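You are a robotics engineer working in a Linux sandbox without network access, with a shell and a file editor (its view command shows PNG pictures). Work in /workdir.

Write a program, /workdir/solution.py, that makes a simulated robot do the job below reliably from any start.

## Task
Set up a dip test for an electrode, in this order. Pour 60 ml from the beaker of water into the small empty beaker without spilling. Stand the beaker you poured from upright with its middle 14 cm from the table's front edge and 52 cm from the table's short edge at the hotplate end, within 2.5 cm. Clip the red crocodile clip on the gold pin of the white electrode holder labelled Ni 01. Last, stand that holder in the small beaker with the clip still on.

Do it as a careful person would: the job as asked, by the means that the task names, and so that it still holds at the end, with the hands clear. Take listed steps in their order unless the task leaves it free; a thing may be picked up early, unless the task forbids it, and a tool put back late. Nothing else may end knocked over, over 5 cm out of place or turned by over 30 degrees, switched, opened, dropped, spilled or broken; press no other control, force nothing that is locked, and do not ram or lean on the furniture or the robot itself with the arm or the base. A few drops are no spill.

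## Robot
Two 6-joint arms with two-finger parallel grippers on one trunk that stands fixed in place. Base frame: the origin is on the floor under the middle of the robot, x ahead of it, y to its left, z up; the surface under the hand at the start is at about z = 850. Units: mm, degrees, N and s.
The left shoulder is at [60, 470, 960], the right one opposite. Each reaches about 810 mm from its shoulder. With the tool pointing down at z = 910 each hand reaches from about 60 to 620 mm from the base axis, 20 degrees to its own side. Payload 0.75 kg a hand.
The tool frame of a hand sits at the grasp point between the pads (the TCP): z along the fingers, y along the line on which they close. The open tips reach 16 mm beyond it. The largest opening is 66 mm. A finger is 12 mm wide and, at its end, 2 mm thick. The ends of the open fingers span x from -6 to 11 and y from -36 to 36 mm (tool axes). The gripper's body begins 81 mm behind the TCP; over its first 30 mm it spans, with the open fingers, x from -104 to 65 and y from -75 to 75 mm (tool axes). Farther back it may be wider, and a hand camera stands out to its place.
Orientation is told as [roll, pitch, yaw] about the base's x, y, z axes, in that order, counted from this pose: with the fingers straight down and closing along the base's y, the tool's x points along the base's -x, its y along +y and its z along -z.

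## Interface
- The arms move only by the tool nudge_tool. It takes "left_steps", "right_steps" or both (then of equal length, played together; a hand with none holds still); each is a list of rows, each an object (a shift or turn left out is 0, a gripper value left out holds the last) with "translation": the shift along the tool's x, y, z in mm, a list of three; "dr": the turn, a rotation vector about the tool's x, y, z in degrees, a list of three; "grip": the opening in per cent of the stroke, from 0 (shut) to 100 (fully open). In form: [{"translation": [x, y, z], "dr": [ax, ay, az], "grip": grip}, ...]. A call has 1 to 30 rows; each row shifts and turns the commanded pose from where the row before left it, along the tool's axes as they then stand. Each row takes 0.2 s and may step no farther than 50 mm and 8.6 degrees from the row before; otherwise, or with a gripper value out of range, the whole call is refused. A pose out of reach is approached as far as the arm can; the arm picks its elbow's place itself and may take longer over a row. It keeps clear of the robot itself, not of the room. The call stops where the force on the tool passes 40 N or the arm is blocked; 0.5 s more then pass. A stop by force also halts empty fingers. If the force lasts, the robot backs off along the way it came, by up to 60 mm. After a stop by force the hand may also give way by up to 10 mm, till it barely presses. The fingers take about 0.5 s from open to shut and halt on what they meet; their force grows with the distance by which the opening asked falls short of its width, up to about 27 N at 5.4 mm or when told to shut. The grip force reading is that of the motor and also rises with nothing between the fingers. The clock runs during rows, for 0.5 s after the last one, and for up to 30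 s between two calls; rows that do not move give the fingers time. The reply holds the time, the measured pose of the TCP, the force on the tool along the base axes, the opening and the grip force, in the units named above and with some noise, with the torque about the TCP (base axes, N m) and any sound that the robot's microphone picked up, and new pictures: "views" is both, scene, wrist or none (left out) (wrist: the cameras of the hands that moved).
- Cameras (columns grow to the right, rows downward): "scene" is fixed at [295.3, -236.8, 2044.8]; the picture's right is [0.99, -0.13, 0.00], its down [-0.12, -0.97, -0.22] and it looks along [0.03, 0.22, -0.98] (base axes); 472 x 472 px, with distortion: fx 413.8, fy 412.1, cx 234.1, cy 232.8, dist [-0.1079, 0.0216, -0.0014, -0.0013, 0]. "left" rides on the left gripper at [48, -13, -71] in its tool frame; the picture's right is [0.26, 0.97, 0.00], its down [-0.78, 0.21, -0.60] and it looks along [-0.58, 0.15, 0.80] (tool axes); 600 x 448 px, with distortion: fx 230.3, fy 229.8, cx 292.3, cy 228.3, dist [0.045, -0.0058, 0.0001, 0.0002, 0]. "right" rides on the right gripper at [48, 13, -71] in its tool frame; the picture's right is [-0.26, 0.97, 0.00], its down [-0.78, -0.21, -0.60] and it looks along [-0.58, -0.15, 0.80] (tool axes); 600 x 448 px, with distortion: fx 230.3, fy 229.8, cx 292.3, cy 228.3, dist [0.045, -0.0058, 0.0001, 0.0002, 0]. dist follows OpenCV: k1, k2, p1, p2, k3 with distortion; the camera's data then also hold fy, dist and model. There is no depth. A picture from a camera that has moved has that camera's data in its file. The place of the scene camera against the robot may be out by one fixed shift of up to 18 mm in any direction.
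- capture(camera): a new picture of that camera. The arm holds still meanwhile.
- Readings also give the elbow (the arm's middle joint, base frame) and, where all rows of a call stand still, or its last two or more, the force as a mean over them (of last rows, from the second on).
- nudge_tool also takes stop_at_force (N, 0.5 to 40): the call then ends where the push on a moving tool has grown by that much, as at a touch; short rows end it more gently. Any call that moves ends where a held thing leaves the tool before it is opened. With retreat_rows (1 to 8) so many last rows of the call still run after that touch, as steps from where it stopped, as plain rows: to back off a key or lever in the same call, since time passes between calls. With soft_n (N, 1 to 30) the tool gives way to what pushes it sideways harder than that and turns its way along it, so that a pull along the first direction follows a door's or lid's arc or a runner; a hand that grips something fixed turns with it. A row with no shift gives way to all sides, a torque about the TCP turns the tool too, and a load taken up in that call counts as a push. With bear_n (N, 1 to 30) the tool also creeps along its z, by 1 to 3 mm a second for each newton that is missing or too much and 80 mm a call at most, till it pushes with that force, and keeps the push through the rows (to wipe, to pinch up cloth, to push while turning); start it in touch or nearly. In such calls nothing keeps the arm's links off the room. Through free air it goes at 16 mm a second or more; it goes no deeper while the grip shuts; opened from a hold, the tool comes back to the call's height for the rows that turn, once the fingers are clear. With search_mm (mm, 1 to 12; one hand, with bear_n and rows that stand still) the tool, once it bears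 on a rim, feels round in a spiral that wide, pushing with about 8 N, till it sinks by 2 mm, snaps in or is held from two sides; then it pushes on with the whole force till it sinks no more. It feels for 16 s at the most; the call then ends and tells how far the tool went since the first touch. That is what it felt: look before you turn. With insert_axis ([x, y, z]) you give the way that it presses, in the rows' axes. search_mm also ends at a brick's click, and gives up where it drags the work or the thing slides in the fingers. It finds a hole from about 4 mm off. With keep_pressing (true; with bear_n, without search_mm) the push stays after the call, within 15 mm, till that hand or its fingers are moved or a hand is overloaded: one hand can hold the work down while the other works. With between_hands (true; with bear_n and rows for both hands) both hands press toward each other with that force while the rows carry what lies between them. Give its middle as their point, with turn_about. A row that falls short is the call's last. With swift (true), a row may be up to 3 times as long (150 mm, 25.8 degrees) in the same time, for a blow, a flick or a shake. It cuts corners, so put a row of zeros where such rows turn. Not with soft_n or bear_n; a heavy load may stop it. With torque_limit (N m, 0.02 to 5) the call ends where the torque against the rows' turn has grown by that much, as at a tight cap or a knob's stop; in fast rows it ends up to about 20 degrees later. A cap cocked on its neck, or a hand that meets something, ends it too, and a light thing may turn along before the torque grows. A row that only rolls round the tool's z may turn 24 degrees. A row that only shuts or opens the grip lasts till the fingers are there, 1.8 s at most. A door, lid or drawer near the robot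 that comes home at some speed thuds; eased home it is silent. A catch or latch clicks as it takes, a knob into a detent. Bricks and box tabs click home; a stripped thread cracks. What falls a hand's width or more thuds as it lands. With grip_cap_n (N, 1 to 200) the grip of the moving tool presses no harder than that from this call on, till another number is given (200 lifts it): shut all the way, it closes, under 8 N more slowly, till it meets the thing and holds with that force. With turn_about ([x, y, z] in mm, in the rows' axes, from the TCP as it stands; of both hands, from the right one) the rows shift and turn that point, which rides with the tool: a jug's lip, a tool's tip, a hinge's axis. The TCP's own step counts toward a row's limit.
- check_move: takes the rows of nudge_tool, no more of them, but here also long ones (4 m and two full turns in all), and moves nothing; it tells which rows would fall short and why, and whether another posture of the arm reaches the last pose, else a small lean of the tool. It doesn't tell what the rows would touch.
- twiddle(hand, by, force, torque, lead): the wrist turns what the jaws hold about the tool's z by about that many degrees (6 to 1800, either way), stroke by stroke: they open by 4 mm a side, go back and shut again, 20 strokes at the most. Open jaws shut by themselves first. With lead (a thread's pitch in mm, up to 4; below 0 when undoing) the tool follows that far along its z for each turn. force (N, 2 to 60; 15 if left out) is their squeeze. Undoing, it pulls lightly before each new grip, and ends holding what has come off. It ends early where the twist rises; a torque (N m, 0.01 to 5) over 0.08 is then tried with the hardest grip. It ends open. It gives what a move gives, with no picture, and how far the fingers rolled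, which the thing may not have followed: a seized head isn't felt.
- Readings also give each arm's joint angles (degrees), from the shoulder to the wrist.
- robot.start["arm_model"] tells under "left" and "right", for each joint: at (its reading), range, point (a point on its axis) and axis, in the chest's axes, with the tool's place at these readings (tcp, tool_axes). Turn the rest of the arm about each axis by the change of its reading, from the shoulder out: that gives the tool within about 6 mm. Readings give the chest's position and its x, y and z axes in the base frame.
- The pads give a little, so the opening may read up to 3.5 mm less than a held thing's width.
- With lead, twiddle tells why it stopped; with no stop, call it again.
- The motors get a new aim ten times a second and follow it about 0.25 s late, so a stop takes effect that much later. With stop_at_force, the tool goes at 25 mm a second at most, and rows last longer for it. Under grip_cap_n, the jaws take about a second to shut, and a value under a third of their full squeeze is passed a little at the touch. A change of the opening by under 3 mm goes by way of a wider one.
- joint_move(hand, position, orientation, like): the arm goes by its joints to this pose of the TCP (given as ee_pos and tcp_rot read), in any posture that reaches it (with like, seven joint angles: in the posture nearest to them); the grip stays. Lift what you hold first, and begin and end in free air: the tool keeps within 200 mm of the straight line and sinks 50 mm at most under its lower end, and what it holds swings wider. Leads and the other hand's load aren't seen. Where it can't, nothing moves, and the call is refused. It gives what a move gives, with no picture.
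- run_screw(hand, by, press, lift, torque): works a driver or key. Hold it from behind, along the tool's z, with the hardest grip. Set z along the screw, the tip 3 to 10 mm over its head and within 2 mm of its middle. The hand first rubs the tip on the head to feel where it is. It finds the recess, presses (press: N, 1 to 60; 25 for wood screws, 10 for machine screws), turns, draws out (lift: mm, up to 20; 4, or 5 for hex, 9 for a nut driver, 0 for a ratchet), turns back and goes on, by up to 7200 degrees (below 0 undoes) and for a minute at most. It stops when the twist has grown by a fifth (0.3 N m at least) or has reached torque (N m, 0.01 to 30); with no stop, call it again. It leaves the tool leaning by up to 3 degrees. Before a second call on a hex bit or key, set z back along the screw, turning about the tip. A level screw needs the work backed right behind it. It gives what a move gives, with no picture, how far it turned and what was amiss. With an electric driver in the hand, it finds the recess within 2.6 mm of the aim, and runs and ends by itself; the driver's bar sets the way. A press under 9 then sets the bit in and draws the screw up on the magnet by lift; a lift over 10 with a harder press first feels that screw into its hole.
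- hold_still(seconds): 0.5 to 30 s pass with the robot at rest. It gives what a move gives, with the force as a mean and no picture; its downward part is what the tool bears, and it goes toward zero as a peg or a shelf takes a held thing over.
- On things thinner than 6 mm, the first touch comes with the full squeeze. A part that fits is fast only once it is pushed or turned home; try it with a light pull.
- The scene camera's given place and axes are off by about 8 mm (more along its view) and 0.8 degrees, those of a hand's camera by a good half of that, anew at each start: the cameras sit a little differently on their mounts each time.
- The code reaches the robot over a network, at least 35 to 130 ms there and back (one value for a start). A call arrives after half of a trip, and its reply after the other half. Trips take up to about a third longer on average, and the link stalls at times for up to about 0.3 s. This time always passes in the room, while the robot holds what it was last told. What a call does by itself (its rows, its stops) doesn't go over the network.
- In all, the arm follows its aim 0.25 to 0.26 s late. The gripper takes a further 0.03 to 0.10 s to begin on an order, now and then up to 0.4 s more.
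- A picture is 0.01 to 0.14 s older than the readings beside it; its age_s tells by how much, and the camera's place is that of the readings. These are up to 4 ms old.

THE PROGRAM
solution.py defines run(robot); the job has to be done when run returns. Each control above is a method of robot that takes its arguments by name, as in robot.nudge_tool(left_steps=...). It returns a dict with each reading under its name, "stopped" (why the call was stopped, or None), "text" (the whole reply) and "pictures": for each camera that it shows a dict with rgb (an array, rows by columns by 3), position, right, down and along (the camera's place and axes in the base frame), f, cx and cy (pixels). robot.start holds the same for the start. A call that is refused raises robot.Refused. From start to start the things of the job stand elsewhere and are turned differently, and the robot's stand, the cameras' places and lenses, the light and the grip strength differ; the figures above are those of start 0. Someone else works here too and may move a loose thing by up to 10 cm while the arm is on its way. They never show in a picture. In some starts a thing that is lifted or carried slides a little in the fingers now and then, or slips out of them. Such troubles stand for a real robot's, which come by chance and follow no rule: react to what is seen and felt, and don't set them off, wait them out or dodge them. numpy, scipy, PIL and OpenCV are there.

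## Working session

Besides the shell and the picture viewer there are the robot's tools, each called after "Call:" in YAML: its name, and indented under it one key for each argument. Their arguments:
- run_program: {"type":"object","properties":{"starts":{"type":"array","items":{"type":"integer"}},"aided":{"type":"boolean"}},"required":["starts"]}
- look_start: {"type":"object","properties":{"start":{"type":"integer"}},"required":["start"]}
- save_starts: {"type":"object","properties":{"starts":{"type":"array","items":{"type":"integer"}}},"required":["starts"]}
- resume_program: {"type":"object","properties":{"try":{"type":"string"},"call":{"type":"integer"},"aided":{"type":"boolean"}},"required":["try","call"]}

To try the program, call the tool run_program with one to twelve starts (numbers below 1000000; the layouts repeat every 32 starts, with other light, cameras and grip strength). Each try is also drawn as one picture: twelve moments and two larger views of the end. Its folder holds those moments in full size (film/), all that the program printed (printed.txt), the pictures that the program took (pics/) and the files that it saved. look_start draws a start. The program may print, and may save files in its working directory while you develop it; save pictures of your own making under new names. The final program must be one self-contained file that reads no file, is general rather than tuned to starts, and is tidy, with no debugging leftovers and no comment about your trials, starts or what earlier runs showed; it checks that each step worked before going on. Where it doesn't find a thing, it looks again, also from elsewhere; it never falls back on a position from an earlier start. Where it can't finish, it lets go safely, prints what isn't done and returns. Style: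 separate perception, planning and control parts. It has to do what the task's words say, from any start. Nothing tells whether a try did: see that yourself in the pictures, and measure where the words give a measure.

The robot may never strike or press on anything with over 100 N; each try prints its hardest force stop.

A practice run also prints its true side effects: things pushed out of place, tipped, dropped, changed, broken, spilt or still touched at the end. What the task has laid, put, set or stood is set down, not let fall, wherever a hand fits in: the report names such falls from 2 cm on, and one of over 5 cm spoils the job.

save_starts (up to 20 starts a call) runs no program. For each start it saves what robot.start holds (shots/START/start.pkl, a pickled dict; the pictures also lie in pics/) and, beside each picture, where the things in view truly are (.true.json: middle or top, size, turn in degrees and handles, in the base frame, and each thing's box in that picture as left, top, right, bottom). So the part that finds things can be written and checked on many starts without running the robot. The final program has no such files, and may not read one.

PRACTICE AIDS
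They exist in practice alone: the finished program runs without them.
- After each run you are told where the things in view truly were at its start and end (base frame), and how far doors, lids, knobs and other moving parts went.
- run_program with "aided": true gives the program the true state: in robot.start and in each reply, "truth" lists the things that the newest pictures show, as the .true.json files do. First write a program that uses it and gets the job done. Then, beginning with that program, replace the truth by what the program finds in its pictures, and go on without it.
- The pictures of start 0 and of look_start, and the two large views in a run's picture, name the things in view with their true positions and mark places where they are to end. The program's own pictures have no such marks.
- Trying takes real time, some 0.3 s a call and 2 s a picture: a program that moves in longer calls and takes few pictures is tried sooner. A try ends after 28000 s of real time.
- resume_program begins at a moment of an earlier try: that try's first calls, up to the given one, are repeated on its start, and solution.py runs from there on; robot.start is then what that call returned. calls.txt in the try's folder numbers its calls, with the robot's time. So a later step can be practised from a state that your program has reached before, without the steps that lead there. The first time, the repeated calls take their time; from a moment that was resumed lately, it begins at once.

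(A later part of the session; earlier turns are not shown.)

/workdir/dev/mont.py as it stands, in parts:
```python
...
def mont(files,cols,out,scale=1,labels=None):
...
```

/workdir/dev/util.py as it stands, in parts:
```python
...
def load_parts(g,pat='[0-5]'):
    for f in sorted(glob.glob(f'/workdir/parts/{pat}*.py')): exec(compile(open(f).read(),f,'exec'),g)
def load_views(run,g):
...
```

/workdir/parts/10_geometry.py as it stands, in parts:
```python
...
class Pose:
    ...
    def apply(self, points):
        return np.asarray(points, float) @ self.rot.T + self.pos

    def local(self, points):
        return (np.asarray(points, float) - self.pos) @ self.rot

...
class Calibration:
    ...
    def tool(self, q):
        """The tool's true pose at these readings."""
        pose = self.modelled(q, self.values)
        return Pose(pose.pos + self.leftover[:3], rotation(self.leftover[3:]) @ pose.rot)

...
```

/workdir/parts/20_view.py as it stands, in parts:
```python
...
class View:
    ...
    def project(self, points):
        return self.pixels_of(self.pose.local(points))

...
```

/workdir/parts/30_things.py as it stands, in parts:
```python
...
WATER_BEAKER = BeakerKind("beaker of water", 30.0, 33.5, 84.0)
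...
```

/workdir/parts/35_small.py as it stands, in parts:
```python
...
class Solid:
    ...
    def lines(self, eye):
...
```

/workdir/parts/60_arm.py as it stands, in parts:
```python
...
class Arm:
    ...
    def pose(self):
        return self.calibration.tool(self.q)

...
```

```bash
cd /workdir && cat dev/dev_common.py dev/log.py dev/util.py dev/sv.py dev/ed.py
```

```text
import pickle
np.set_printoptions(precision=1,suppress=True,linewidth=170)
SH=np.array([12.5,-12.5,0])
def pack(d):
    d=dict(d); d['pictures']={k:dict(p,rgb=cv2.imencode('.png',p['rgb'])[1]) for k,p in (d.get('pictures') or {}).items()}; return d
def unpack(d):
    d=dict(d); d['pictures']={k:dict(p,rgb=cv2.imdecode(p['rgb'],1)) for k,p in d['pictures'].items()}; return d
REC=[]
REPLAY=None
class Spy:
    """dev: remembers the newest truth, records and replays"""
    def __init__(s,robot):
        s.r=robot; s.Refused=robot.Refused; s.truth={}; s.n=0; s.old=[]
        if REPLAY: s.old=pickle.load(open(f'/workdir/runs/{REPLAY[0]}/rec.pkl','rb'))[:REPLAY[1]+1]
        s.start=unpack(s.old[0][1]) if s.old else robot.start
        REC.append(('start',pack(s.start))); s.note(s.start)
    def note(s,d):
        for t in d.get('truth') or []:
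            if t['name']=='electrode holder' and t['centre'][0]>700: continue
            s.truth[t['name']]=t
    def __getattr__(s,k):
        def f(**kw):
            s.n+=1
            if s.n<len(s.old):
                assert s.old[s.n][0]==k,(s.n,k,s.old[s.n][0]); d=unpack(s.old[s.n][1])
                if s.n==len(s.old)-1: print('------ live from here')
            else: d=getattr(s.r,k)(**kw)
            REC.append((k,pack(d))); s.note(d)
            if d.get('stopped') or 'heard' in d.get('text',''): print('  !!',s.n,d.get('stopped'),d.get('heard'),[l for l in d['text'].split('\n') if 'heard' in l])
            return d
        return f
    def at(s,name): return np.array(s.truth[name]['centre'])+SH
VIEWS=[]
def keep(v,tag,**k):
    ok,b=cv2.imencode('.png',v.rgb)
    VIEWS.append(dict(tag=tag,png=b,pos=v.pose.pos,rot=v.pose.rot,focal=v.focal,centre=v.centre,dist=v.dist,free=np.packbits(v.free),tool=(v.tool.pos,v.tool.rot) if hasattr(v,'tool') else None,anchored=getattr(v,'anchored',None),**k)); return v
def dumpviews(): pickle.dump(VIEWS,open('views.pkl','wb')); pickle.dump(REC,open('rec.pkl','wb'))
# ---------------- dev logging
import sys as _sys
_run=run
NAMES={'beaker of water':'rinse beaker','small beaker':'small beaker','electrode holder':'electrode holder','red clip':'red crocodile clip'}
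SH=np.array([12.5,-11.8,0])
RB=None
def caller(n=2):
    out=[]; f=_sys._getframe(n)
    while f and len(out)<3:
        if not f.f_code.co_name.startswith(('<','_')): out.append(f.f_code.co_name)
        f=f.f_back
    return '/'.join(out[::-1])
def mid(kind,pose):
    return pose.apply([0,0,kind.height/2] if isinstance(kind,BeakerKind) else [32.5,0,0] if kind is HOLDER else [-26,-5.5,0])
def vs(kind,pose):
    t=RB.truth.get(NAMES[kind.name])
    if not t: return 'at %s'%pose.pos
    ax=pose.rot[:,2] if isinstance(kind,BeakerKind) else pose.rot[:,0]
    return 'err %s tilt %.1f/%s az %.0f/%s'%(mid(kind,pose)-RB.at(NAMES[kind.name]),math.degrees(math.acos(abs(ax[2]))),t['tilt'],azimuth_of(pose.rot[:,0]),t['yaw'])
LOG=open('log.txt','w')
def say(*a): _print('[%d]'%RB.n,*a,file=LOG,flush=True)
import builtins; _print=builtins.print
def print(*a): _print(*a); say('>>>',*a)
def wrap_method(cls,name,after):
    f=getattr(cls,name)
    def _g(self,*a,**k):
        r=f(self,*a,**k); after(self,r,*a,**k); return r
    setattr(cls,name,_g)
def wrap_function(name,after):
    f=globals()[name]
    def _g(*a,**k):
        import time; t=time.process_time(); r=f(*a,**k); after(r,time.process_time()-t,*a,**k); return r
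    globals()[name]=_g
def _kept(arm,v):
    v.tool=arm.pose; v.anchored=len(v.holes)>0
    keep(v,arm.side[0]+':'+caller(3),truth={k:dict(t) for k,t in RB.truth.items()},n=RB.n,held=None if arm.held is None else (arm.held.pos.copy(),arm.held.rot.copy()),opening=arm.opening,holes=len(v.holes),left=arm.calibration.leftover.copy())
wrap_method(Arm,'look',_kept)
wrap_method(Arm,'calibrate',lambda arm,views,s:([_kept(arm,v) for v in views],say(arm.side,'calibrated',arm.calibration.values,arm.calibration.base_shift,[len(v.holes) for v in views])))
def _surveyed(b,r):
    global SH
    SH=SH+whole_steps(b.left.calibration.base_shift-SH) if not RB.truth else SH+whole_steps(b.things[WATER_BEAKER].foot-RB.at('rinse beaker'))
    say('edges',b.front,b.side,'SH',SH,b.right.calibration.base_shift)
    for k,t in b.things.items(): say('   ',k.name,'%.2f'%t.score,vs(k,t.pose))
wrap_method(Bench,'survey',_surveyed)
wrap_method(Bench,'locate',lambda b,t,arm,k:say('located',arm.side,k.name,'%.2f'%t.score,vs(k,t.pose),'ml %.1f'%t.ml if isinstance(t,Beaker) else ''))
def _refit(t,r,views,reach):
    c=caller(3)
    if len(views)==1 and 'candidates' not in c: say('  refit',c,'v%d'%(len(VIEWS)-1),'holes',len(views[0].holes),'%.2f'%r.score,'by',(r.pose.pos-t.pose.pos)[:2],vs(r.kind,r.pose))
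wrap_method(Beaker,'refitted',_refit); wrap_method(Lying,'refitted',_refit)
wrap_method(Arm,'grasp',lambda arm,r,k,p,w:say('grasped',k.name,arm.opening,arm.held.pos))
wrap_function('fit_held',lambda r,t,views,k,tool,held,fr,reach:k is not WATER_BEAKER and say('  held',caller(3),'v%d'%(len(VIEWS)-1),'holes',len(views[0].holes),'%.2f>%.2f'%(score_at(views,k,tool@held),r[1]),'by',(r[0].pos-held.pos),rotation_vector(r[0].rot@held.rot.T),'\n          old',vs(k,tool@held),'new',vs(k,tool@r[0])))
wrap_function('beaker_in_hand',lambda r,t,v,tool,held:say('  hold',caller(3),'v%d'%(len(VIEWS)-1),'holes',len(v.holes),'%.2f'%score_at([v],WATER_BEAKER,tool@held),vs(WATER_BEAKER,tool@held),'' if r is held else 'SLID %.2f %s'%(score_at([v],WATER_BEAKER,tool@r),vs(WATER_BEAKER,tool@r))))
wrap_function('clip_on_pin',lambda r,t,views,h:say('  clip on pin %.1fs'%t,'%.2f'%r[1],r[0].pos))
wrap_function('holder_in_beaker',lambda r,t,views,s:say('  in beaker %.1fs'%t,'%.2f'%r[1],vs(HOLDER,r[0])))
wrap_function('water_in',lambda r,t,views,b:say('  water',b.kind.name,'v%d'%(len(VIEWS)-1),'%.1f'%r,'tilt',RB.truth.get('rinse beaker',{}).get('tilt')))
wrap_function('with_spout',lambda r,t,views,b:say('  spout %.0f lead %.3f'%(r[0].spout,r[1])))
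for _n in ('plan_pour','plan_pour_from_hand','plan_turn','plan_room','plan_clipping','plan_holder','plan_dip'):
    wrap_function(_n,lambda r,t,*a,_n=_n,**k:caller(3).count('plan')==0 and 'suits' not in caller(3) and say(_n,'%.1fs'%t,'NONE' if r is None else [('dir',x.direction,'hold',x.held.inverse().pos[2].round(),round(azimuth_of(x.held.inverse().rot[:,2]))) if isinstance(x,Pour) else x for x in r if isinstance(x,(Pour,int,float))]))
def run(robot):
    global RB
    RB=Spy(robot)
    try: _run(RB)
    finally: dumpviews(); print('calls',RB.n,'views',len(VIEWS))
import json,cv2,numpy as np,sys
np.set_printoptions(precision=2,suppress=True,linewidth=170)
def loadpic(f):
    p=json.load(open(f.replace('.png','.json'))); p['rgb']=cv2.imread(f)[:,:,::-1].copy(); return p
import glob,pickle,time
def load_parts(g,pat='[0-5]'):
    for f in sorted(glob.glob(f'/workdir/parts/{pat}*.py')): exec(compile(open(f).read(),f,'exec'),g)
def load_views(run,g):
    out=[]
    for d in pickle.load(open(f'/workdir/runs/{run}/views.pkl','rb')):
        rgb=cv2.imdecode(d['png'],1)
        v=g['View'](dict(rgb=rgb,position=d['pos'],right=d['rot'][:,0],down=d['rot'][:,1],along=d['rot'][:,2],f=d['focal'][0],fy=d['focal'][1],cx=d['centre'][0],cy=d['centre'][1],dist=d['dist']))
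        v.free=np.unpackbits(d['free'])[:v.grey.size].reshape(v.grey.shape).copy(); v.tag=d['tag']; v.d=d; v.anchored=d['anchored']
        v.tool=g['Pose'](*d['tool']) if d['tool'] else None
        out.append(v)
    return out
def top(v,c,half,step,h,tick=5):
    ticks=np.arange(-half,half+step/2,step); x,y=np.meshgrid(c[0]+ticks,c[1]+ticks,indexing='ij')
    P=np.stack([x,y,np.full_like(x,850+h)],-1); im=v.sample(v.rgb[:,:,::-1].copy(),P).copy()
    for ax in (0,1):
      for t in np.arange(np.ceil((c[ax]-half)/tick)*tick,c[ax]+half,tick):
        i=int(round((t-c[ax]+half)/step))
        cv2.line(im,*(((0,i),(6,i)) if ax==0 else ((i,0),(i,6))),(0,255,255),1)
        if t%(2*tick)==0: cv2.putText(im,'%d'%t,(8,i+4) if ax==0 else (i-14,18),0,.38,(0,255,255),1)
    return im
def overlay(v,shape,pose,half=40,scale=4,centre=None,im=None,gain=1):
    c=v.project(pose.pos if centre is None else centre)
    M=np.array([[scale,0,scale*(half-c[0])],[0,scale,scale*(half-c[1])]],float)
    im=cv2.warpAffine(np.clip(v.rgb[:,:,::-1]*float(gain),0,255).astype(np.uint8),M,(int(2*half*scale),)*2,flags=cv2.INTER_CUBIC)
    for sh,po in (zip(shape,pose if isinstance(pose,list) else [pose]) if isinstance(shape,list) else [(shape,pose)]):
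      for l in sh.lines(po.local(v.pose.pos)):
        for p in v.project(po.apply(l.points)): cv2.circle(im,tuple(np.round(M@[*p,1]).astype(int)),1,(0,255,0),-1)
    return im

def run_shift(V,g):
    t=V[0].d['truth']['rinse beaker']; k=g['WATER_BEAKER']
    S=[np.array([x,y,0]) for x in (12.5,-12.5) for y in (-11.8,13.2)]
    return max(S,key=lambda s:g['score_at'](V[:6],k,g['Beaker'](k,g['at_height'](np.array(t['centre'])+s,0)).pose))
# sv.py run cols scale [x0 y0 x1 y1] -- patterns
import sys,re; sys.path.insert(0,'/workdir/dev')
from util import *; from mont import mont
load_parts(globals())
a=sys.argv[1:]; k=a.index('--'); V=load_views(a[0],globals())
if len(a)==k+1: print([(i,v.tag) for i,v in enumerate(V)]); sys.exit()
sel=[(i,v) for i,v in enumerate(V) if any(re.fullmatch(p,v.tag) or p==str(i) for p in a[k+1:])]
b=list(map(int,a[3:k])) or [0,0,999,999]
mont([v.rgb[b[1]:b[3],b[0]:b[2],::-1].copy() for i,v in sel],int(a[1]),'/workdir/view/a.png',float(a[2]),[f'{i} {v.tag}' for i,v in sel])
def sub(f,a,b,n=1):
    s=open('/workdir/parts/'+f).read(); assert s.count(a)>=1,(f,a); assert n==0 or s.count(a)==n,(f,a,s.count(a)); open('/workdir/parts/'+f,'w').write(s.replace(a,b))
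def between(f,a,b,new):
    s=open('/workdir/parts/'+f).read(); i=s.index(a); j=len(s) if b is None else s.index(b,i+1); open('/workdir/parts/'+f,'w').write(s[:i]+new+s[j:])
```

```bash
cd /workdir && cut -c1-210 runs/025_start127/log.txt | grep -v "refit\|spout" | head -120; cat runs/025_start127/printed.txt | cut -c1-250 | head -40
```

```text
[13] left calibrated [-0.7  0.3  0.2  2.7 -0.5 -3.6 -6.   1.6  6.6 -0.4 -0.5 -0.1 12.1 16.8  1.6] [11.9 12.3  0. ] [259, 138, 162, 147, 181, 203]
[22] right calibrated [  0.4  -0.2  -0.3  -1.4   0.5   0.3  -0.4   0.4  -0.3  -0.4   0.1   0.  -11.4  -9.3  -2.4] [-11.6 -11.1   0. ] [272, 191, 156, 202, 217]
[23] edges 203.0 762.0 SH [12.5 13.2  0. ] [13.4 13.9  0. ]
[23]     beaker of water 0.33 err [-0.1 -0.4  0. ] tilt 0.0/0 az 0/33.0
[23]     small beaker 0.25 err [-0.  -0.2 -0.5] tilt 0.0/0 az 0/-68.0
[23]     electrode holder 0.39 err [-0.4 -0.4  0.4] tilt 88.0/88 az -0/-90.0
[23]     red clip 0.29 err [-0.2 -0.1  0.5] tilt 90.0/90 az 89/0.0
[30]   water small beaker v13 75.7 tilt 0
[30] located left small beaker 0.35 err [ 0.3 -0.1 -0.5] tilt 0.0/0 az -66/-68.0 ml 75.7
[36]   water beaker of water v16 149.7 tilt 0
[36] located left beaker of water 0.40 err [-0.2  0.1  0. ] tilt 0.0/0 az 34/33.0 ml 149.7
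[36] plan_pour 1.4s [('dir', 30, 'hold', np.float64(38.0), -15)]
[49] grasped beaker of water 60.1 [32.8  1.2 19.2]
[52]   hold carry_to_pour/check_hold/measure_hold v21 holes 32 0.11 err [-0.6 -1.6 -0.7] tilt 0.4/0 az 34/33.0 SLID 0.23 err [  7.3   1.2 -21.9] tilt 6.2/0 az 34/33.0
[52] >>> Could not pour 60 ml into the small beaker: the beaker has slipped in the fingers.
[53]   hold clear_hands/put_down/measure_hold v22 holes 30 0.23 err [  7.3   1.9 -21. ] tilt 6.4/0 az 34/33.0 
[69]   water small beaker v26 78.5 tilt 0
[69] located left small beaker 0.32 err [ 0.2  0.  -0.5] tilt 0.0/0 az -66/-68.0 ml 78.5
[81]   water beaker of water v32 149.6 tilt 0
[81] located left beaker of water 0.36 err [-0.1  0.1  0. ] tilt 0.0/0 az 38/38.0 ml 149.6
[81] plan_pour 0.7s [('dir', 45, 'hold', np.float64(45.0), -30)]
[93] grasped beaker of water 59.0 [41.1  1.5 16.3]
[97]   hold carry_to_pour/check_hold/measure_hold v37 holes 26 0.11 err [-0.9 -2.1  0.8] tilt 0.2/0 az 38/37.0 
[98] plan_pour_from_hand 0.1s [('dir', 45, 'hold', np.float64(44.0), -30)]
[100]   hold carry_to_pour/check_hold/measure_hold v39 holes 19 0.12 err [ 0.2 -2.2  3.5] tilt 0.6/3 az 45/43.0 
[103]   hold follow_hold/check_hold/measure_hold v41 holes 20 0.17 err [ 1.2 -0.1  3.4] tilt 26.8/24 az 45/43.0 
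[112]   water small beaker v44 43.4 tilt 51
[113]   hold follow_hold/check_hold/measure_hold v45 holes 39 0.12 err [2.4 2.4 2.5] tilt 54.1/51 az 45/42.0 SLID 0.25 err [0.3 0.4 0.4] tilt 51.3/51 az 45/42.0
[117]   water small beaker v47 67.2 tilt 58
[118]   hold follow_hold/check_hold/measure_hold v48 holes 52 0.22 err [ 0.1 -0.1  1. ] tilt 57.9/58 az 45/41.0 
[121]   hold set_down/check_hold/measure_hold v50 holes 17 0.15 err [-0.5 -0.9 -0. ] tilt 0.8/1 az 45/43.0 SLID 0.44 err [ -1.9  -2.  -49.4] tilt 3.9/1 az 45/43.0
[121] >>> Could not stand the beaker at its place: the beaker has slipped in the fingers.
[122]   hold clear_hands/put_down/measure_hold v51 holes 17 0.44 err [ -2.   -2.  -49.4] tilt 3.9/1 az 45/43.0 
[125] >>>   !! 125 None thud, thud ['heard: thud, thud']
[144]   water beaker of water v58 79.9 tilt 0
[144] located left beaker of water 0.38 err [ 0.4 -0.4  0. ] tilt 0.0/0 az 54/51.0 ml 79.9
[151]   water small beaker v61 66.2 tilt 0
[151] located left small beaker 0.30 err [ 0.2  0.2 -0.5] tilt 0.0/0 az -66/-68.0 ml 66.2
[157]   water beaker of water v64 79.7 tilt 0
[157] located left beaker of water 0.36 err [ 0.3 -0.3  0. ] tilt 0.0/0 az 54/51.0 ml 79.7
[174] grasped beaker of water 59.3 [32.9 -0.2 17. ]
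[177]   hold set_down/check_hold/measure_hold v69 holes 14 0.18 err [ 1.7  0.3 -0.7] tilt 0.3/0 az 54/51.0 
[177] >>> Could not stand the beaker at its place: there is no free way to stand the beaker.
[178]   hold clear_hands/put_down/measure_hold v70 holes 15 0.18 err [1.3 1.1 0.6] tilt 0.4/0 az 54/51.0 
[194]   water beaker of water v74 79.7 tilt 0
[194] located left beaker of water 0.36 err [-0.5  0.3  0. ] tilt 0.0/0 az 54/51.0 ml 79.7
[201]   water small beaker v77 66.7 tilt 0
[201] located left small beaker 0.27 err [-0.   0.3 -0.5] tilt 0.0/0 az -64/-68.0 ml 66.7
[207]   water beaker of water v80 79.7 tilt 0
[207] located left beaker of water 0.35 err [-0.1  0.4  0. ] tilt 0.0/0 az 54/51.0 ml 79.7
[224] grasped beaker of water 59.8 [36.  -1.8 19.3]
[227]   hold set_down/check_hold/measure_hold v85 holes 17 0.13 err [ 2.2 -0.6 -2.2] tilt 0.4/0 az 54/52.0 SLID 0.44 err [  0.5  -6.  -51.4] tilt 1.5/0 az 54/52.0
[227] >>> Could not stand the beaker at its place: the beaker has slipped in the fingers.
[228]   hold clear_hands/put_down/measure_hold v86 holes 16 0.43 err [  0.6  -6.2 -51.4] tilt 1.5/0 az 54/52.0 
[243]   water beaker of water v90 79.5 tilt 0
[243] located left beaker of water 0.36 err [0.1 0.1 0. ] tilt 0.0/0 az 56/54.0 ml 79.5
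[250]   water small beaker v93 66.6 tilt 0
[250] located left small beaker 0.31 err [ 0.1  0.4 -0.5] tilt 0.0/0 az -66/-68.0 ml 66.6
[256]   water beaker of water v96 80.1 tilt 0
[256] located left beaker of water 0.36 err [0.  0.2 0. ] tilt 0.0/0 az 56/54.0 ml 80.1
[273] grasped beaker of water 59.8 [33.5 -0.1 18.7]
[276]   hold set_down/check_hold/measure_hold v101 holes 14 0.11 err [1.3 2.3 0.3] tilt 0.4/0 az 56/54.0 SLID 0.22 err [ 0.3 -0.8 -0.6] tilt 2.5/0 az 56/54.0
[279]   hold set_down/check_hold/measure_hold v102 holes 22 0.05 err [ 0.9  4.9 25.9] tilt 1.0/2 az 60/47.0 
[282] >>>   !! 282 stopped in row 1 (left hand): the force on the tool passed its limit at 40 N (the readings are from after the stop); the commanded pose is now the measured one None []
[282] >>> Could not stand the beaker at its place: the left arm was stopped in row 1 (left hand): the force on the tool passed its limit at 40 N (the readings are from after the stop); the commanded pose is now
[283]   hold clear_hands/put_down/measure_hold v103 holes 17 0.01 err [ 1.3  5.6 12.4] tilt 1.8/0 az 60/50.0 
[287] >>>   !! 287 stopped in row 1 (left hand): the force on the tool passed its limit at 40 N (the readings are from after the stop); the commanded pose is now the measured one None []
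[287] >>> While letting go: the left arm was stopped in row 1 (left hand): the force on the tool passed its limit at 40 N (the readings are from after the stop); the commanded pose is now the measured one.
[288]   hold clear_hands/put_down/measure_hold v105 holes 21 0.01 err [ 0.7  7.1 13.3] tilt 0.7/0 az 61/50.0 
[290] >>>   !! 290 stopped in row 2 (left hand): the force on the tool passed its limit at 40 N (the readings are from after the stop); the commanded pose is now the measured one None []
[290] >>> While letting go: the left arm was stopped in row 2 (left hand): the force on the tool passed its limit at 40 N (the readings are from after the stop); the commanded pose is now the measured one.
[291]   hold clear_hands/put_down/measure_hold v107 holes 19 -0.00 err [ 1.9  5.6 11.1] tilt 1.9/0 az 62/51.0 
[293] >>>   !! 293 stopped in row 2 (left hand): the force on the tool passed its limit at 40 N (the readings are from after the stop); the commanded pose is now the measured one None []
[293] >>> While letting go: the left arm was stopped in row 2 (left hand): the force on the tool passed its limit at 40 N (the readings are from after the stop); the commanded pose is now the measured one.
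[293] >>> Not done: stand the beaker at its place; clip the red clip on the holder's pin; stand the holder in the small beaker; see that the beaker is still at its place; take the hands back.
[293] >>> calls 293 views 109
Could not pour 60 ml into the small beaker: the beaker has slipped in the fingers.
Could not stand the beaker at its place: the beaker has slipped in the fingers.
  !! 125 None thud, thud ['heard: thud, thud']
Could not stand the beaker at its place: there is no free way to stand the beaker.
Could not stand the beaker at its place: the beaker has slipped in the fingers.
  !! 282 stopped in row 1 (left hand): the force on the tool passed its limit at 40 N (the readings are from after the stop); the commanded pose is now the measured one None []
Could not stand the beaker at its place: the left arm was stopped in row 1 (left hand): the force on the tool passed its limit at 40 N (the readings are from after the stop); the commanded pose is now the measured one.
  !! 287 stopped in row 1 (left hand): the force on the tool passed its limit at 40 N (the readings are from after the stop); the commanded pose is now the measured one None []
While letting go: the left arm was stopped in row 1 (left hand): the force on the tool passed its limit at 40 N (the readings are from after the stop); the commanded pose is now the measured one.
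  !! 290 stopped in row 2 (left hand): the force on the tool passed its limit at 40 N (the readings are from after the stop); the commanded pose is now the measured one None []
While letting go: the left arm was stopped in row 2 (left hand): the force on the tool passed its limit at 40 N (the readings are from after the stop); the commanded pose is now the measured one.
  !! 293 stopped in row 2 (left hand): the force on the tool passed its limit at 40 N (the readings are from after the stop); the commanded pose is now the measured one None []
While letting go: the left arm was stopped in row 2 (left hand): the force on the tool passed its limit at 40 N (the readings are from after the stop); the commanded pose is now the measured one.
Not done: stand the beaker at its place; clip the red clip on the holder's pin; stand the holder in the small beaker; see that the beaker is still at its place; take the hands back.
calls 293 views 109
```

```bash
cd /workdir && for s in 96 97 100 102 106 107 109 112 115 116 119; do echo "== $s"; grep -h "water small\|>>>" runs/025_start$s/log.txt | cut -c1-150; done
```

```text
== 96
[30]   water small beaker v13 0.0 tilt 0
[40] >>> Could not pour 60 ml into the small beaker: the beaker of water isn't where it was.
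[47]   water small beaker v21 0.0 tilt 0
[71] >>> Could not pour 60 ml into the small beaker: the beaker has slipped in the fingers.
[94]   water small beaker v36 0.0 tilt 0
[128]   water small beaker v51 59.7 tilt 56
[187] >>>   !! 187 None snap ['heard: snap']
[249] >>> The dip test is set up.
[249] >>> calls 249 views 88
== 97
[30]   water small beaker v13 0.0 tilt 0
[57] >>> Could not pour 60 ml into the small beaker: the beaker has slipped in the fingers.
[73]   water small beaker v26 0.0 tilt 0
[115]   water small beaker v41 70.0 tilt 58
[165] >>> Could not clip the red clip on the holder's pin: the clip has slipped in the fingers.
[233] >>>   !! 233 None snap ['heard: snap']
[274] >>> Could not stand the holder in the small beaker: the holder has slipped in the fingers.
[307] >>> Could not stand the holder in the small beaker: the electrode holder is nowhere to be seen.
[327] >>> Could not stand the holder in the small beaker: the electrode holder is nowhere to be seen.
[347] >>> Could not stand the holder in the small beaker: the electrode holder is nowhere to be seen.
[367] >>> Could not stand the holder in the small beaker: the electrode holder is nowhere to be seen.
[367] >>> Not done: stand the holder in the small beaker; see that the beaker is still at its place; take the hands back.
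[367] >>> calls 367 views 119
== 100
[30]   water small beaker v13 0.0 tilt 0
[68]   water small beaker v28 65.3 tilt 56
[72] >>> Could not stand the beaker at its place: there is no free way to stand the beaker.
[101]   water small beaker v39 64.8 tilt 0
[127] >>> Could not stand the beaker at its place: the beaker has slipped in the fingers.
[156]   water small beaker v55 64.9 tilt 0
[283] >>>   !! 283 None snap ['heard: snap']
[298] >>> Could not stand the holder in the small beaker: the left hand has no place from which to see [361.  44. 941.].
[309] >>> Could not stand the holder in the small beaker: the left hand has no place from which to see [361.  44. 941.].
[319] >>> Could not stand the holder in the small beaker: the left hand has no place from which to see [361.  44. 941.].
[329] >>> Could not stand the holder in the small beaker: the left hand has no place from which to see [361.  44. 941.].
[339] >>> Could not stand the holder in the small beaker: the left hand has no place from which to see [361.  44. 941.].
[339] >>> Not done: stand the holder in the small beaker; see that the beaker is still at its place; take the hands back.
[339] >>> calls 339 views 109
== 102
[31]   water small beaker v13 0.0 tilt 0
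[62] >>>   !! 62 stopped in row 3 (left hand): the force on the tool passed its limit at 40 N (the readings are from after the stop); the commanded po
[62] >>> Could not pour 60 ml into the small beaker: the left arm was stopped in row 3 (left hand): the force on the tool passed its limit at 40 N (th
[77]   water small beaker v29 0.0 tilt 0
[124]   water small beaker v46 65.3 tilt 57
[192] >>>   !! 192 None snap ['heard: snap']
[254] >>> The dip test is set up.
[254] >>> calls 254 views 83
== 106
[30]   water small beaker v13 0.0 tilt 0
[77]   water small beaker v25 0.0 tilt 0
[121]   water small beaker v42 59.6 tilt 55
[190] >>>   !! 190 None snap ['heard: snap']
[252] >>> The dip test is set up.
[252] >>> calls 252 views 79
== 107
[30]   water small beaker v13 0.0 tilt 0
[40] >>> Could not pour 60 ml into the small beaker: the beaker of water isn't where it was.
[49]   water small beaker v21 0.0 tilt 0
[94]   water small beaker v33 0.0 tilt 0
[137]   water small beaker v50 55.7 tilt 54
[142]   water small beaker v53 61.2 tilt 56
[223] >>>   !! 223 None snap ['heard: snap']
[281] >>> The dip test is set up.
[281] >>> calls 281 views 90
== 109
[36]   water small beaker v16 0.0 tilt 0
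[79]   water small beaker v28 0.0 tilt 0
[105] >>> Could not pour 60 ml into the small beaker: the beaker has slipped in the fingers.
[120]   water small beaker v41 0.0 tilt 0
[148] >>> Could not pour 60 ml into the small beaker: there is no free way to pour.
[164]   water small beaker v58 0.0 tilt 0
[207]   water small beaker v75 49.1 tilt 53
[212]   water small beaker v78 64.0 tilt 57
[265] >>> Could not clip the red clip on the holder's pin: the clip has slipped in the fingers.
[313] >>>   !! 313 None snap ['heard: snap']
[352] >>> Could not stand the holder in the small beaker: the holder has slipped in the fingers.
[380] >>> Could not stand the holder in the small beaker: the electrode holder is nowhere to be seen.
[398] >>> Could not stand the holder in the small beaker: the electrode holder is nowhere to be seen.
[416] >>> Could not stand the holder in the small beaker: the electrode holder is nowhere to be seen.
[434] >>> Could not stand the holder in the small beaker: the electrode holder is nowhere to be seen.
[434] >>> Not done: stand the holder in the small beaker; see that the beaker is still at its place; take the hands back.
[434] >>> calls 434 views 152
== 112
[30]   water small beaker v13 94.3 tilt 0
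[67]   water small beaker v28 50.0 tilt 53
[72]   water small beaker v31 64.3 tilt 56
[174] >>>   !! 174 None snap ['heard: snap']
[183] >>> Could not clip the red clip on the holder's pin: the electrode holder isn't where it was.
[251] >>> The dip test is set up.
[251] >>> calls 251 views 79
== 115
[30]   water small beaker v13 0.0 tilt 0
[68]   water small beaker v30 51.6 tilt 54
[73]   water small beaker v33 63.5 tilt 56
[77] >>> Could not stand the beaker at its place: the beaker has slipped in the fingers.
[101]   water small beaker v44 61.4 tilt 0
[196] >>>   !! 196 None snap ['heard: snap']
[257] >>> The dip test is set up.
[257] >>> calls 257 views 86
== 116
[31]   water small beaker v13 0.0 tilt 0
[61] >>> Could not pour 60 ml into the small beaker: there is no free way to pour.
[79]   water small beaker v31 81.2 tilt 0
[115]   water small beaker v46 58.1 tilt 54
[119] >>> Could not stand the beaker at its place: the beaker has slipped in the fingers.
[141]   water small beaker v57 55.9 tilt 0
[226] >>> Could not clip the red clip on the holder's pin: the electrode holder isn't where it was.
[277] >>>   !! 277 None snap ['heard: snap']
[316] >>> Could not stand the holder in the small beaker: the holder has slipped in the fingers.
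[349] >>> Could not stand the holder in the small beaker: the electrode holder is nowhere to be seen.
[369] >>> Could not stand the holder in the small beaker: the electrode holder is nowhere to be seen.
[389] >>> Could not stand the holder in the small beaker: the electrode holder is nowhere to be seen.
[409] >>> Could not stand the holder in the small beaker: the electrode holder is nowhere to be seen.
[409] >>> Not done: stand the holder in the small beaker; see that the beaker is still at its place; take the hands back.
[409] >>> calls 409 views 143
== 119
[30]   water small beaker v13 0.0 tilt 0
[72]   water small beaker v28 55.6 tilt 54
[77]   water small beaker v31 63.5 tilt 56
[138] >>>   !! 138 None snap ['heard: snap']
[205] >>> The dip test is set up.
[205] >>> calls 205 views 68
```

```bash
cd /workdir && awk -F'[][]' '$2>=150 || /^ /' runs/025_start97/log.txt | cut -c1-200 | tail -n +1 | grep -v "spout" | head -90
```

```text
[150]   refit clip_on/pick_up/seen_again v55 holes 107 0.40 by [-0.2 -0.5] err [-0.7 -0.4  0.5] tilt 90.0/90 az 90/0.0
[152]   refit clip_on/pick_up/seen_again v56 holes 57 0.37 by [0.2 0.1] err [-0.7 -0.4  0.5] tilt 90.0/90 az 89/0.0
[154]   refit clip_on/pick_up/seen_again v57 holes 35 0.31 by [ 0.5 -0.2] err [-0.1 -0.6  0.5] tilt 90.0/90 az 90/0.0
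[163] grasped red clip 21.1 [-20.6   5.4  28.2]
[165]   held clip_on/push_on/aim_clip v58 holes 33 -0.01>0.13 by [ 1.5 -4.1 -0. ] [ 0.  -0.   9.9] 
          old err [4.2 3.1 1.4] tilt 88.0/88 az 0/-107.0 new err [2.4 3.  0.4] tilt 87.6/88 az -8/-107.0
[165] >>> Could not clip the red clip on the holder's pin: the clip has slipped in the fingers.
[176]   refit clip_on/locate_holder/locate v60 holes 139 0.45 by [0. 0.] err [-0.8 -0.4  0.4] tilt 88.0/88 az 0/-90.0
[176] located right electrode holder 0.45 err [-0.8 -0.4  0.4] tilt 88.0/88 az 0/-90.0 
[178]   clip on pin 0.3s 0.08 [-16.4   1.5   3.6]
[180]   refit attempt/clip_on/locate v62 holes 101 0.36 by [0.5 0. ] err [ 0.8 -0.  -0.5] tilt 90.0/90 az -8/-98.0
[180] located right red clip 0.36 err [ 0.8 -0.  -0.5] tilt 90.0/90 az -8/-98.0 
[181]   refit clip_on/watched_small/small_stays v63 holes 102 0.25 by [ 1.1 -1.1] err [ 1.7 -1.2 -0.5] tilt 0.0/0 az 124/125.0
[184]   refit pick_up/check_small/small_stays v64 holes 105 0.28 by [ 1.  -1.1] err [ 1.6 -1.2 -0.5] tilt 0.0/0 az 124/125.0
[185]   refit clip_on/pick_up/seen_again v65 holes 121 0.42 by [0.3 0.1] err [ 1.1 -0.3 -0.5] tilt 90.0/90 az -7/-98.0
[187]   refit clip_on/pick_up/seen_again v66 holes 84 0.41 by [-0.2  0. ] err [ 0.9 -0.5 -0.5] tilt 90.0/90 az -6/-98.0
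[189]   refit clip_on/pick_up/seen_again v67 holes 40 0.39 by [-0.1 -0.3] err [ 0.7 -0.5 -0.5] tilt 90.0/90 az -7/-98.0
[201] grasped red clip 18.2 [-25.7   5.7  18.4]
[203]   held clip_on/push_on/aim_clip v68 holes 31 0.06>0.33 by [ 2.2 -8.4 -0. ] [ 0.  -0.  11.4] 
          old err [ 3.5  2.9 -0.3] tilt 87.7/88 az 0/-103.0 new err [ 0.7 -0.3 -0.7] tilt 87.6/88 az -11/-103.0
[203]   refit push_on/aim_clip/seen_again v68 holes 31 0.38 by [ 1.5 -0.4] err [ 0.7 -0.9  0.4] tilt 88.0/88 az -0/-90.0
[213]   held clip_on/push_on/aim_clip v69 holes 25 0.32>0.38 by [ 0.1 -0.8  0. ] [ 0.  -0.   1.7] 
          old err [-0.1 -0.1 -0.2] tilt 87.8/88 az 0/-92.0 new err [-0.2 -0.2 -0.2] tilt 87.8/88 az -1/-92.0
[213]   refit push_on/aim_clip/seen_again v69 holes 25 0.39 by [-0.9  0.3] err [-0.1 -0.8  0.4] tilt 88.0/88 az -0/-90.0
[222]   held clip_on/push_on/aim_clip v70 holes 26 0.37>0.37 by [ 0.  -0.2 -0. ] [0.  0.  0.2] 
          old err [-0.1 -0.4 -0.6] tilt 88.0/89 az -0/-91.0 new err [-0.1 -0.5 -0.6] tilt 88.0/89 az -0/-91.0
[222]   refit push_on/aim_clip/seen_again v70 holes 26 0.38 by [-0.1 -0.1] err [-0.2 -0.8  0.4] tilt 88.0/88 az -0/-90.0
[233] >>>   !! 233 None snap ['heard: snap']
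[234]   refit clip_on/push_on/seen_again v71 holes 24 0.38 by [4.8 0.4] err [ 0.6 -0.8 -0.6] tilt 88.0/89 az -1/-91.0
[236]   refit clip_on/push_on/seen_again v72 holes 24 0.37 by [-7.   0.9] err [ 1.6 -0.8 -1.6] tilt 88.0/89 az -1/-91.0
[243]   refit clip_on/locate_holder/locate v73 holes 178 0.43 by [-1.7  0.6] err [-0.1 -0.1 -0.6] tilt 88.0/90 az -0/-91.0
[243] located right electrode holder 0.43 err [-0.1 -0.1 -0.6] tilt 88.0/90 az -0/-91.0 
[245]   clip on pin 0.3s 0.39 [-14.9   0.2  -0.9]
[246]   refit dip/watched_small/small_stays v75 holes 112 0.28 by [ 1.4 -1. ] err [ 2.  -1.1 -0.5] tilt 0.0/0 az 124/125.0
[252]   refit pick_up/check_small/small_stays v77 holes 113 0.28 by [ 0.7 -0.8] err [ 1.3 -0.9 -0.5] tilt 0.0/0 az 124/125.0
[253]   refit dip/pick_up/seen_again v78 holes 120 0.41 by [-0.4 -0.1] err [-0.5 -0.2 -0.6] tilt 88.0/90 az -0/-91.0
[255]   refit dip/pick_up/seen_again v79 holes 56 0.42 by [ 0.3 -0.1] err [-0.2 -0.2 -0.6] tilt 88.0/90 az -0/-91.0
[257]   refit dip/pick_up/seen_again v80 holes 36 0.41 by [-0.1 -0.1] err [-0.3 -0.2 -0.6] tilt 88.0/90 az -0/-91.0
[267] grasped electrode holder 12.5 [ 4.1 -0.  12.3]
[268] plan_dip 0.1s [85, 16]
[274]   refit carry_to_beaker/check_small/small_stays v82 holes 112 0.21 by [ 1.3 -1.2] err [ 1.9 -1.3 -0.5] tilt 0.0/0 az 124/125.0
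[274]   held attempt/dip/carry_to_beaker v82 holes 112 0.07>0.14 by [-12.3   0.   16. ] [ 0.   3.1 -0. ] 
          old err [-1.4  0.9 -0. ] tilt 15.8/15 az 81/153.0 new err [-0.  18.3  6. ] tilt 12.8/15 az 80/153.0
[274] >>> Could not stand the holder in the small beaker: the holder has slipped in the fingers.
[291]   in beaker 1.5s 0.03 err [-34.5 188.6  49.1] tilt 26.6/88 az 9/-90.0
[307] >>> Could not stand the holder in the small beaker: the electrode holder is nowhere to be seen.
[311]   in beaker 1.4s 0.03 err [-38.3 184.4  48.2] tilt 33.9/88 az 9/-90.0
[327] >>> Could not stand the holder in the small beaker: the electrode holder is nowhere to be seen.
[331]   in beaker 1.3s 0.03 err [-37.8 185.1  48.5] tilt 32.8/88 az 7/-90.0
[347] >>> Could not stand the holder in the small beaker: the electrode holder is nowhere to be seen.
[351]   in beaker 1.2s 0.04 err [-37.6 185.9  48.5] tilt 32.7/88 az 6/-90.0
[367] >>> Could not stand the holder in the small beaker: the electrode holder is nowhere to be seen.
[367] >>> Not done: stand the holder in the small beaker; see that the beaker is still at its place; take the hands back.
[367] >>> calls 367 views 119
```

```bash
cd /workdir && for s in 96 102 106 107 109 112 115 116 119; do echo "== $s"; grep -A1 "held.*carry_to_beaker" runs/025_start$s/log.txt | cut -c1-170; done; for s in 97 109 112 116; do echo "== $s"; grep -B3 "clip has slipped\|holder isn't where" runs/025_start$s/log.txt | cut -c1-170; done
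```

```text
== 96
[226]   held attempt/dip/carry_to_beaker v82 holes 106 0.17>0.21 by [-6.9  0.   7.5] [0.  6.5 0. ] 
          old err [ 0.3 -1.1 -1.2] tilt 15.7/15 az 81/-163.0 new err [0.7 4.6 2. ] tilt 9.2/15 az 78/-163.0
== 102
[231]   held attempt/dip/carry_to_beaker v77 holes 150 0.15>0.18 by [-6.9  0.   5.5] [0. 8. 0.] 
          old err [0.9 1.1 0.3] tilt 16.1/15 az 83/-176.0 new err [1.1 4.2 4. ] tilt 8.2/15 az 81/-176.0
== 106
[228]   held attempt/dip/carry_to_beaker v73 holes 122 0.12>0.18 by [-3.5  0.   7.2] [0.  1.9 0. ] 
          old err [-0.4 -2.2 -0.4] tilt 15.2/15 az 85/153.0 new err [0.2 4.7 0.1] tilt 13.2/15 az 85/153.0
== 107
[258]   held attempt/dip/carry_to_beaker v84 holes 147 0.14>0.20 by [-7.7  0.   8.4] [0.  7.8 0. ] 
          old err [ 0.1  0.4 -0.1] tilt 15.8/16 az 85/170.0 new err [0.6 6.5 3.5] tilt 8.0/16 az 85/170.0
== 109
[352]   held attempt/dip/carry_to_beaker v119 holes 97 0.11>0.15 by [-6.7 -0.  14.5] [-0.   6.1  0. ] 
          old err [-0.4 -0.2  0.5] tilt 16.2/16 az 86/155.0 new err [ 0.7 12.2  1.3] tilt 10.1/16 az 86/155.0
== 112
[229]   held attempt/dip/carry_to_beaker v73 holes 128 0.12>0.19 by [-8.2  0.  10.8] [0.  8.9 0. ] 
          old err [-0.6 -0.2  0.5] tilt 15.6/14 az 85/-158.0 new err [0.  7.6 3.7] tilt 6.7/14 az 85/-158.0
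== 115
[231]   held attempt/dip/carry_to_beaker v80 holes 96 0.14>0.18 by [-3.3  0.   7. ] [-0.   1.8 -0. ] 
          old err [-0.2 -0.4 -0.1] tilt 16.0/16 az 83/156.0 new err [0.4 6.3 0.4] tilt 14.1/16 az 83/156.0
== 116
[316]   held attempt/dip/carry_to_beaker v106 holes 141 0.05>0.12 by [ 15.7   0.  -17.6] [-0.  -5.5 -0. ] 
          old err [-1.  -1.8 -0.4] tilt 14.6/15 az 86/-172.0 new err [ -2.6 -20.6  -8.1] tilt 20.1/15 az 85/-172.0
== 119
[180]   held attempt/dip/carry_to_beaker v62 holes 145 0.15>0.20 by [-2.5 -0.   5.1] [-0.   1.1  0. ] 
          old err [-0.2 -1.   0.7] tilt 16.0/16 az 84/-159.0 new err [0.3 4.  1.2] tilt 15.0/16 az 84/-159.0
== 97
[163] grasped red clip 21.1 [-20.6   5.4  28.2]
[165]   held clip_on/push_on/aim_clip v58 holes 33 -0.01>0.13 by [ 1.5 -4.1 -0. ] [ 0.  -0.   9.9] 
          old err [4.2 3.1 1.4] tilt 88.0/88 az 0/-107.0 new err [2.4 3.  0.4] tilt 87.6/88 az -8/-107.0
[165] >>> Could not clip the red clip on the holder's pin: the clip has slipped in the fingers.
== 109
[263] grasped red clip 17.9 [-25.    6.3  17.4]
[265]   held clip_on/push_on/aim_clip v95 holes 37 0.03>0.15 by [ 1.  -8.2  0. ] [ 0.  -0.  11.4] 
          old err [ 4.   4.4 -0.8] tilt 88.0/88 az 0/-109.0 new err [ 2.5  1.4 -1. ] tilt 87.8/88 az -11/-109.0
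[265] >>> Could not clip the red clip on the holder's pin: the clip has slipped in the fingers.
== 112
[183]   held clip_on/push_on/aim_clip v59 holes 43 0.28>0.28 by [0. 0. 0.] [-0. -0.  0.] 
          old err [-0.8 -0.7 -0.5] tilt 88.0/88 az 1/-89.0 new err [-0.8 -0.7 -0.5] tilt 88.0/88 az 1/-89.0
[183]   refit push_on/aim_clip/seen_again v59 holes 43 0.16 by [-0.8 -0.5] err [16.8 -2.5 -0.6] tilt 88.0/88 az 1/-88.0
[183] >>> Could not clip the red clip on the holder's pin: the electrode holder isn't where it was.
== 116
[226]   held clip_on/push_on/aim_clip v82 holes 44 0.25>0.29 by [-0.1  1.   0. ] [-0.  -0.  -0.6] 
          old err [-0.6 -1.3 -0.2] tilt 87.7/88 az -0/-89.0 new err [-0.5 -0.6 -0.1] tilt 87.7/88 az 0/-89.0
[226]   refit push_on/aim_clip/seen_again v82 holes 44 0.19 by [ 0.9 -2.5] err [ 0.2 -3.3  0.4] tilt 88.0/88 az -1/-90.0
[226] >>> Could not clip the red clip on the holder's pin: the electrode holder isn't where it was.
```

```bash
cd /workdir && cat dev/mont.py; cat > dev/t20.py <<'E'
import sys; sys.path.insert(0,'/workdir/dev')
from util import *; from mont import mont
load_parts(globals())
ims=[];labs=[]
for s in (97,109,116):
    V=load_views(f'025_start{s}',globals())
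    idx=[i for i,v in enumerate(V) if v.tag.endswith('carry_to_beaker')]
    for i in idx[:2]:
        ims.append(V[i].rgb[:,:,::-1].copy()); labs.append(f'{s} {i} {V[i].tag}')
mont(ims,2,'/workdir/view/a.png',1.0,labs)
E
python dev/t20.py
```

```text
import sys,cv2,numpy as np
def mont(files,cols,out,scale=1,labels=None):
    ims=[cv2.imread(f) if isinstance(f,str) else f for f in files]
    ims=[cv2.resize(i,None,fx=scale,fy=scale,interpolation=cv2.INTER_CUBIC if scale>1 else cv2.INTER_AREA) for i in ims]
    h=max(i.shape[0] for i in ims); w=max(i.shape[1] for i in ims)
    rows=(len(ims)+cols-1)//cols
    M=np.zeros((rows*h,cols*w,3),np.uint8)
    for k,i in enumerate(ims):
        r,c=divmod(k,cols); M[r*h:r*h+i.shape[0],c*w:c*w+i.shape[1]]=i
        if labels: cv2.putText(M,str(labels[k]),(c*w+3,r*h+14),0,0.5,(0,255,255),1)
    cv2.imwrite(out,M)
if __name__=='__main__':
    out=sys.argv[1]; cols=int(sys.argv[2]); sc=float(sys.argv[3]); fs=sys.argv[4:]
    mont(fs,cols,out,sc,[f.split('/')[-1] if 'runs' in f else f for f in fs])
```

View /workdir/view/a.png

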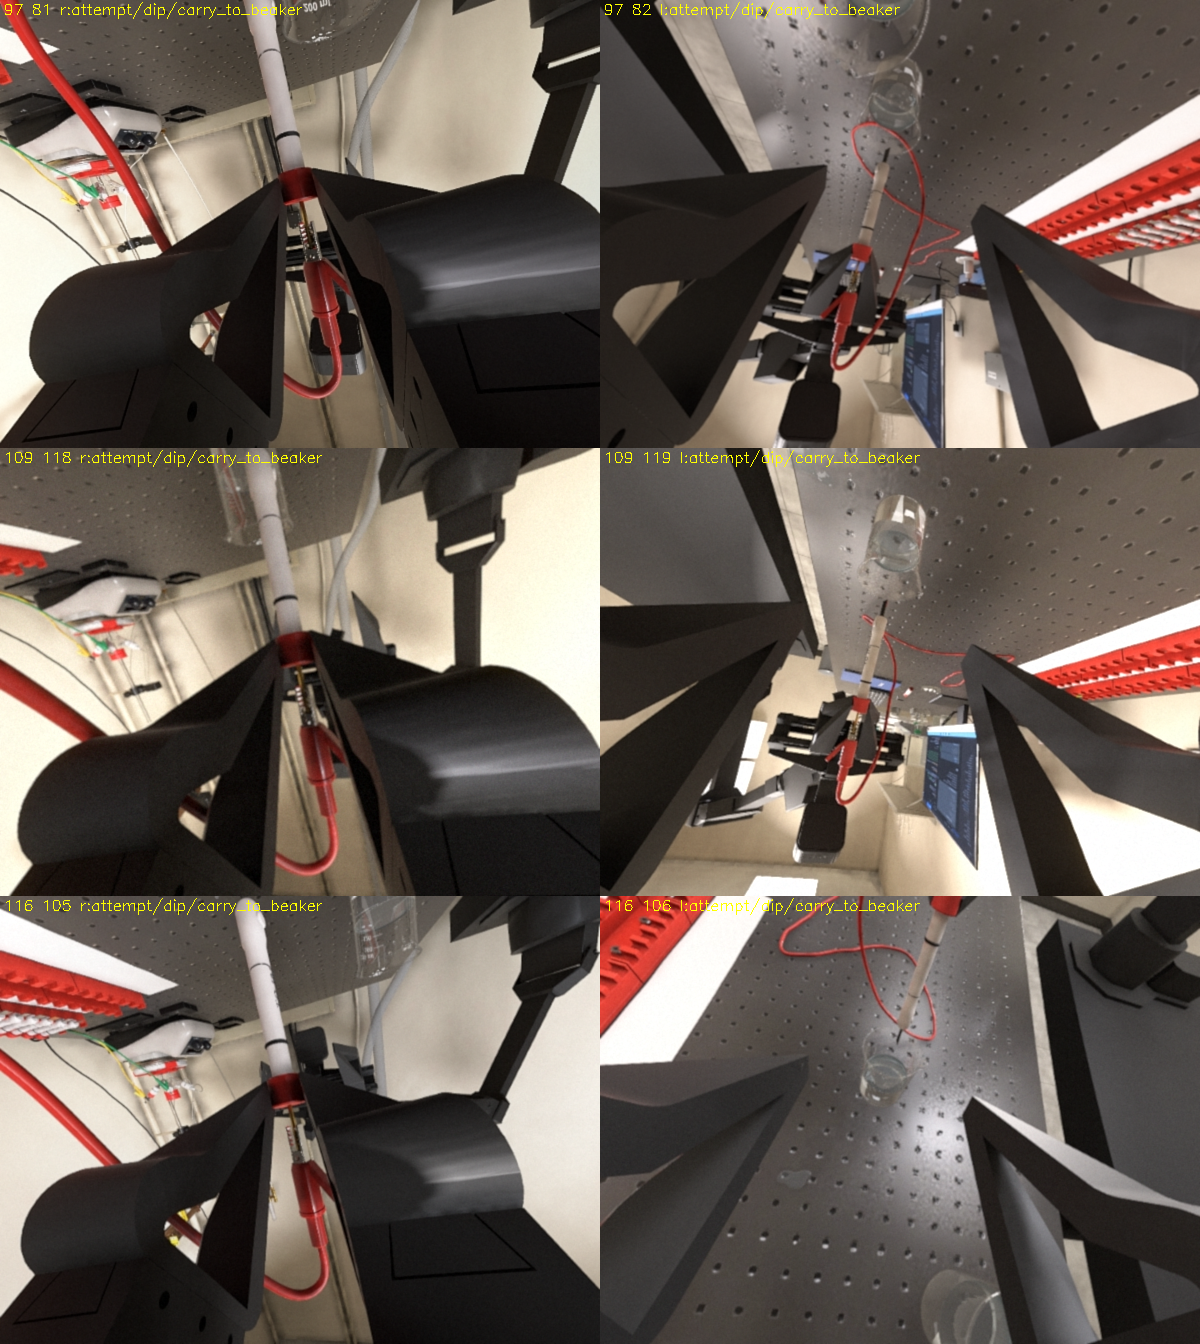

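```bash
cd /workdir && cat > dev/t21.py <<'E'
import sys; sys.path.insert(0,'/workdir/dev')
from util import *; from mont import mont
load_parts(globals())
def draw(v,shape,pose,col=(0,255,0),im=None):
    im=v.rgb[:,:,::-1].copy() if im is None else im
    for l in shape.lines(pose.local(v.pose.pos)):
        for p in v.project(pose.apply(l.points)): cv2.circle(im,tuple(np.round(p).astype(int)),1,col,-1)
    return im
ims=[];labs=[]
for a in sys.argv[1:]:
    s,i=a.split(':'); i=int(i)
    V=load_views(f'025_start{s}',globals()); v=V[i]; pose=v.tool@Pose(*v.d['held'])
    ims.append(draw(v,WATER_BEAKER,pose)); labs.append(f'{s} {i} {v.tag}')
    w=V[i+1]; ims.append(draw(w,WATER_BEAKER,pose)); labs.append(f'{s} {i+1} {w.tag}')
mont(ims,2,'/workdir/view/a.png',1.0,labs)
E
python dev/t21.py 127:37 127:39 127:41
```

```text
(no output)
```

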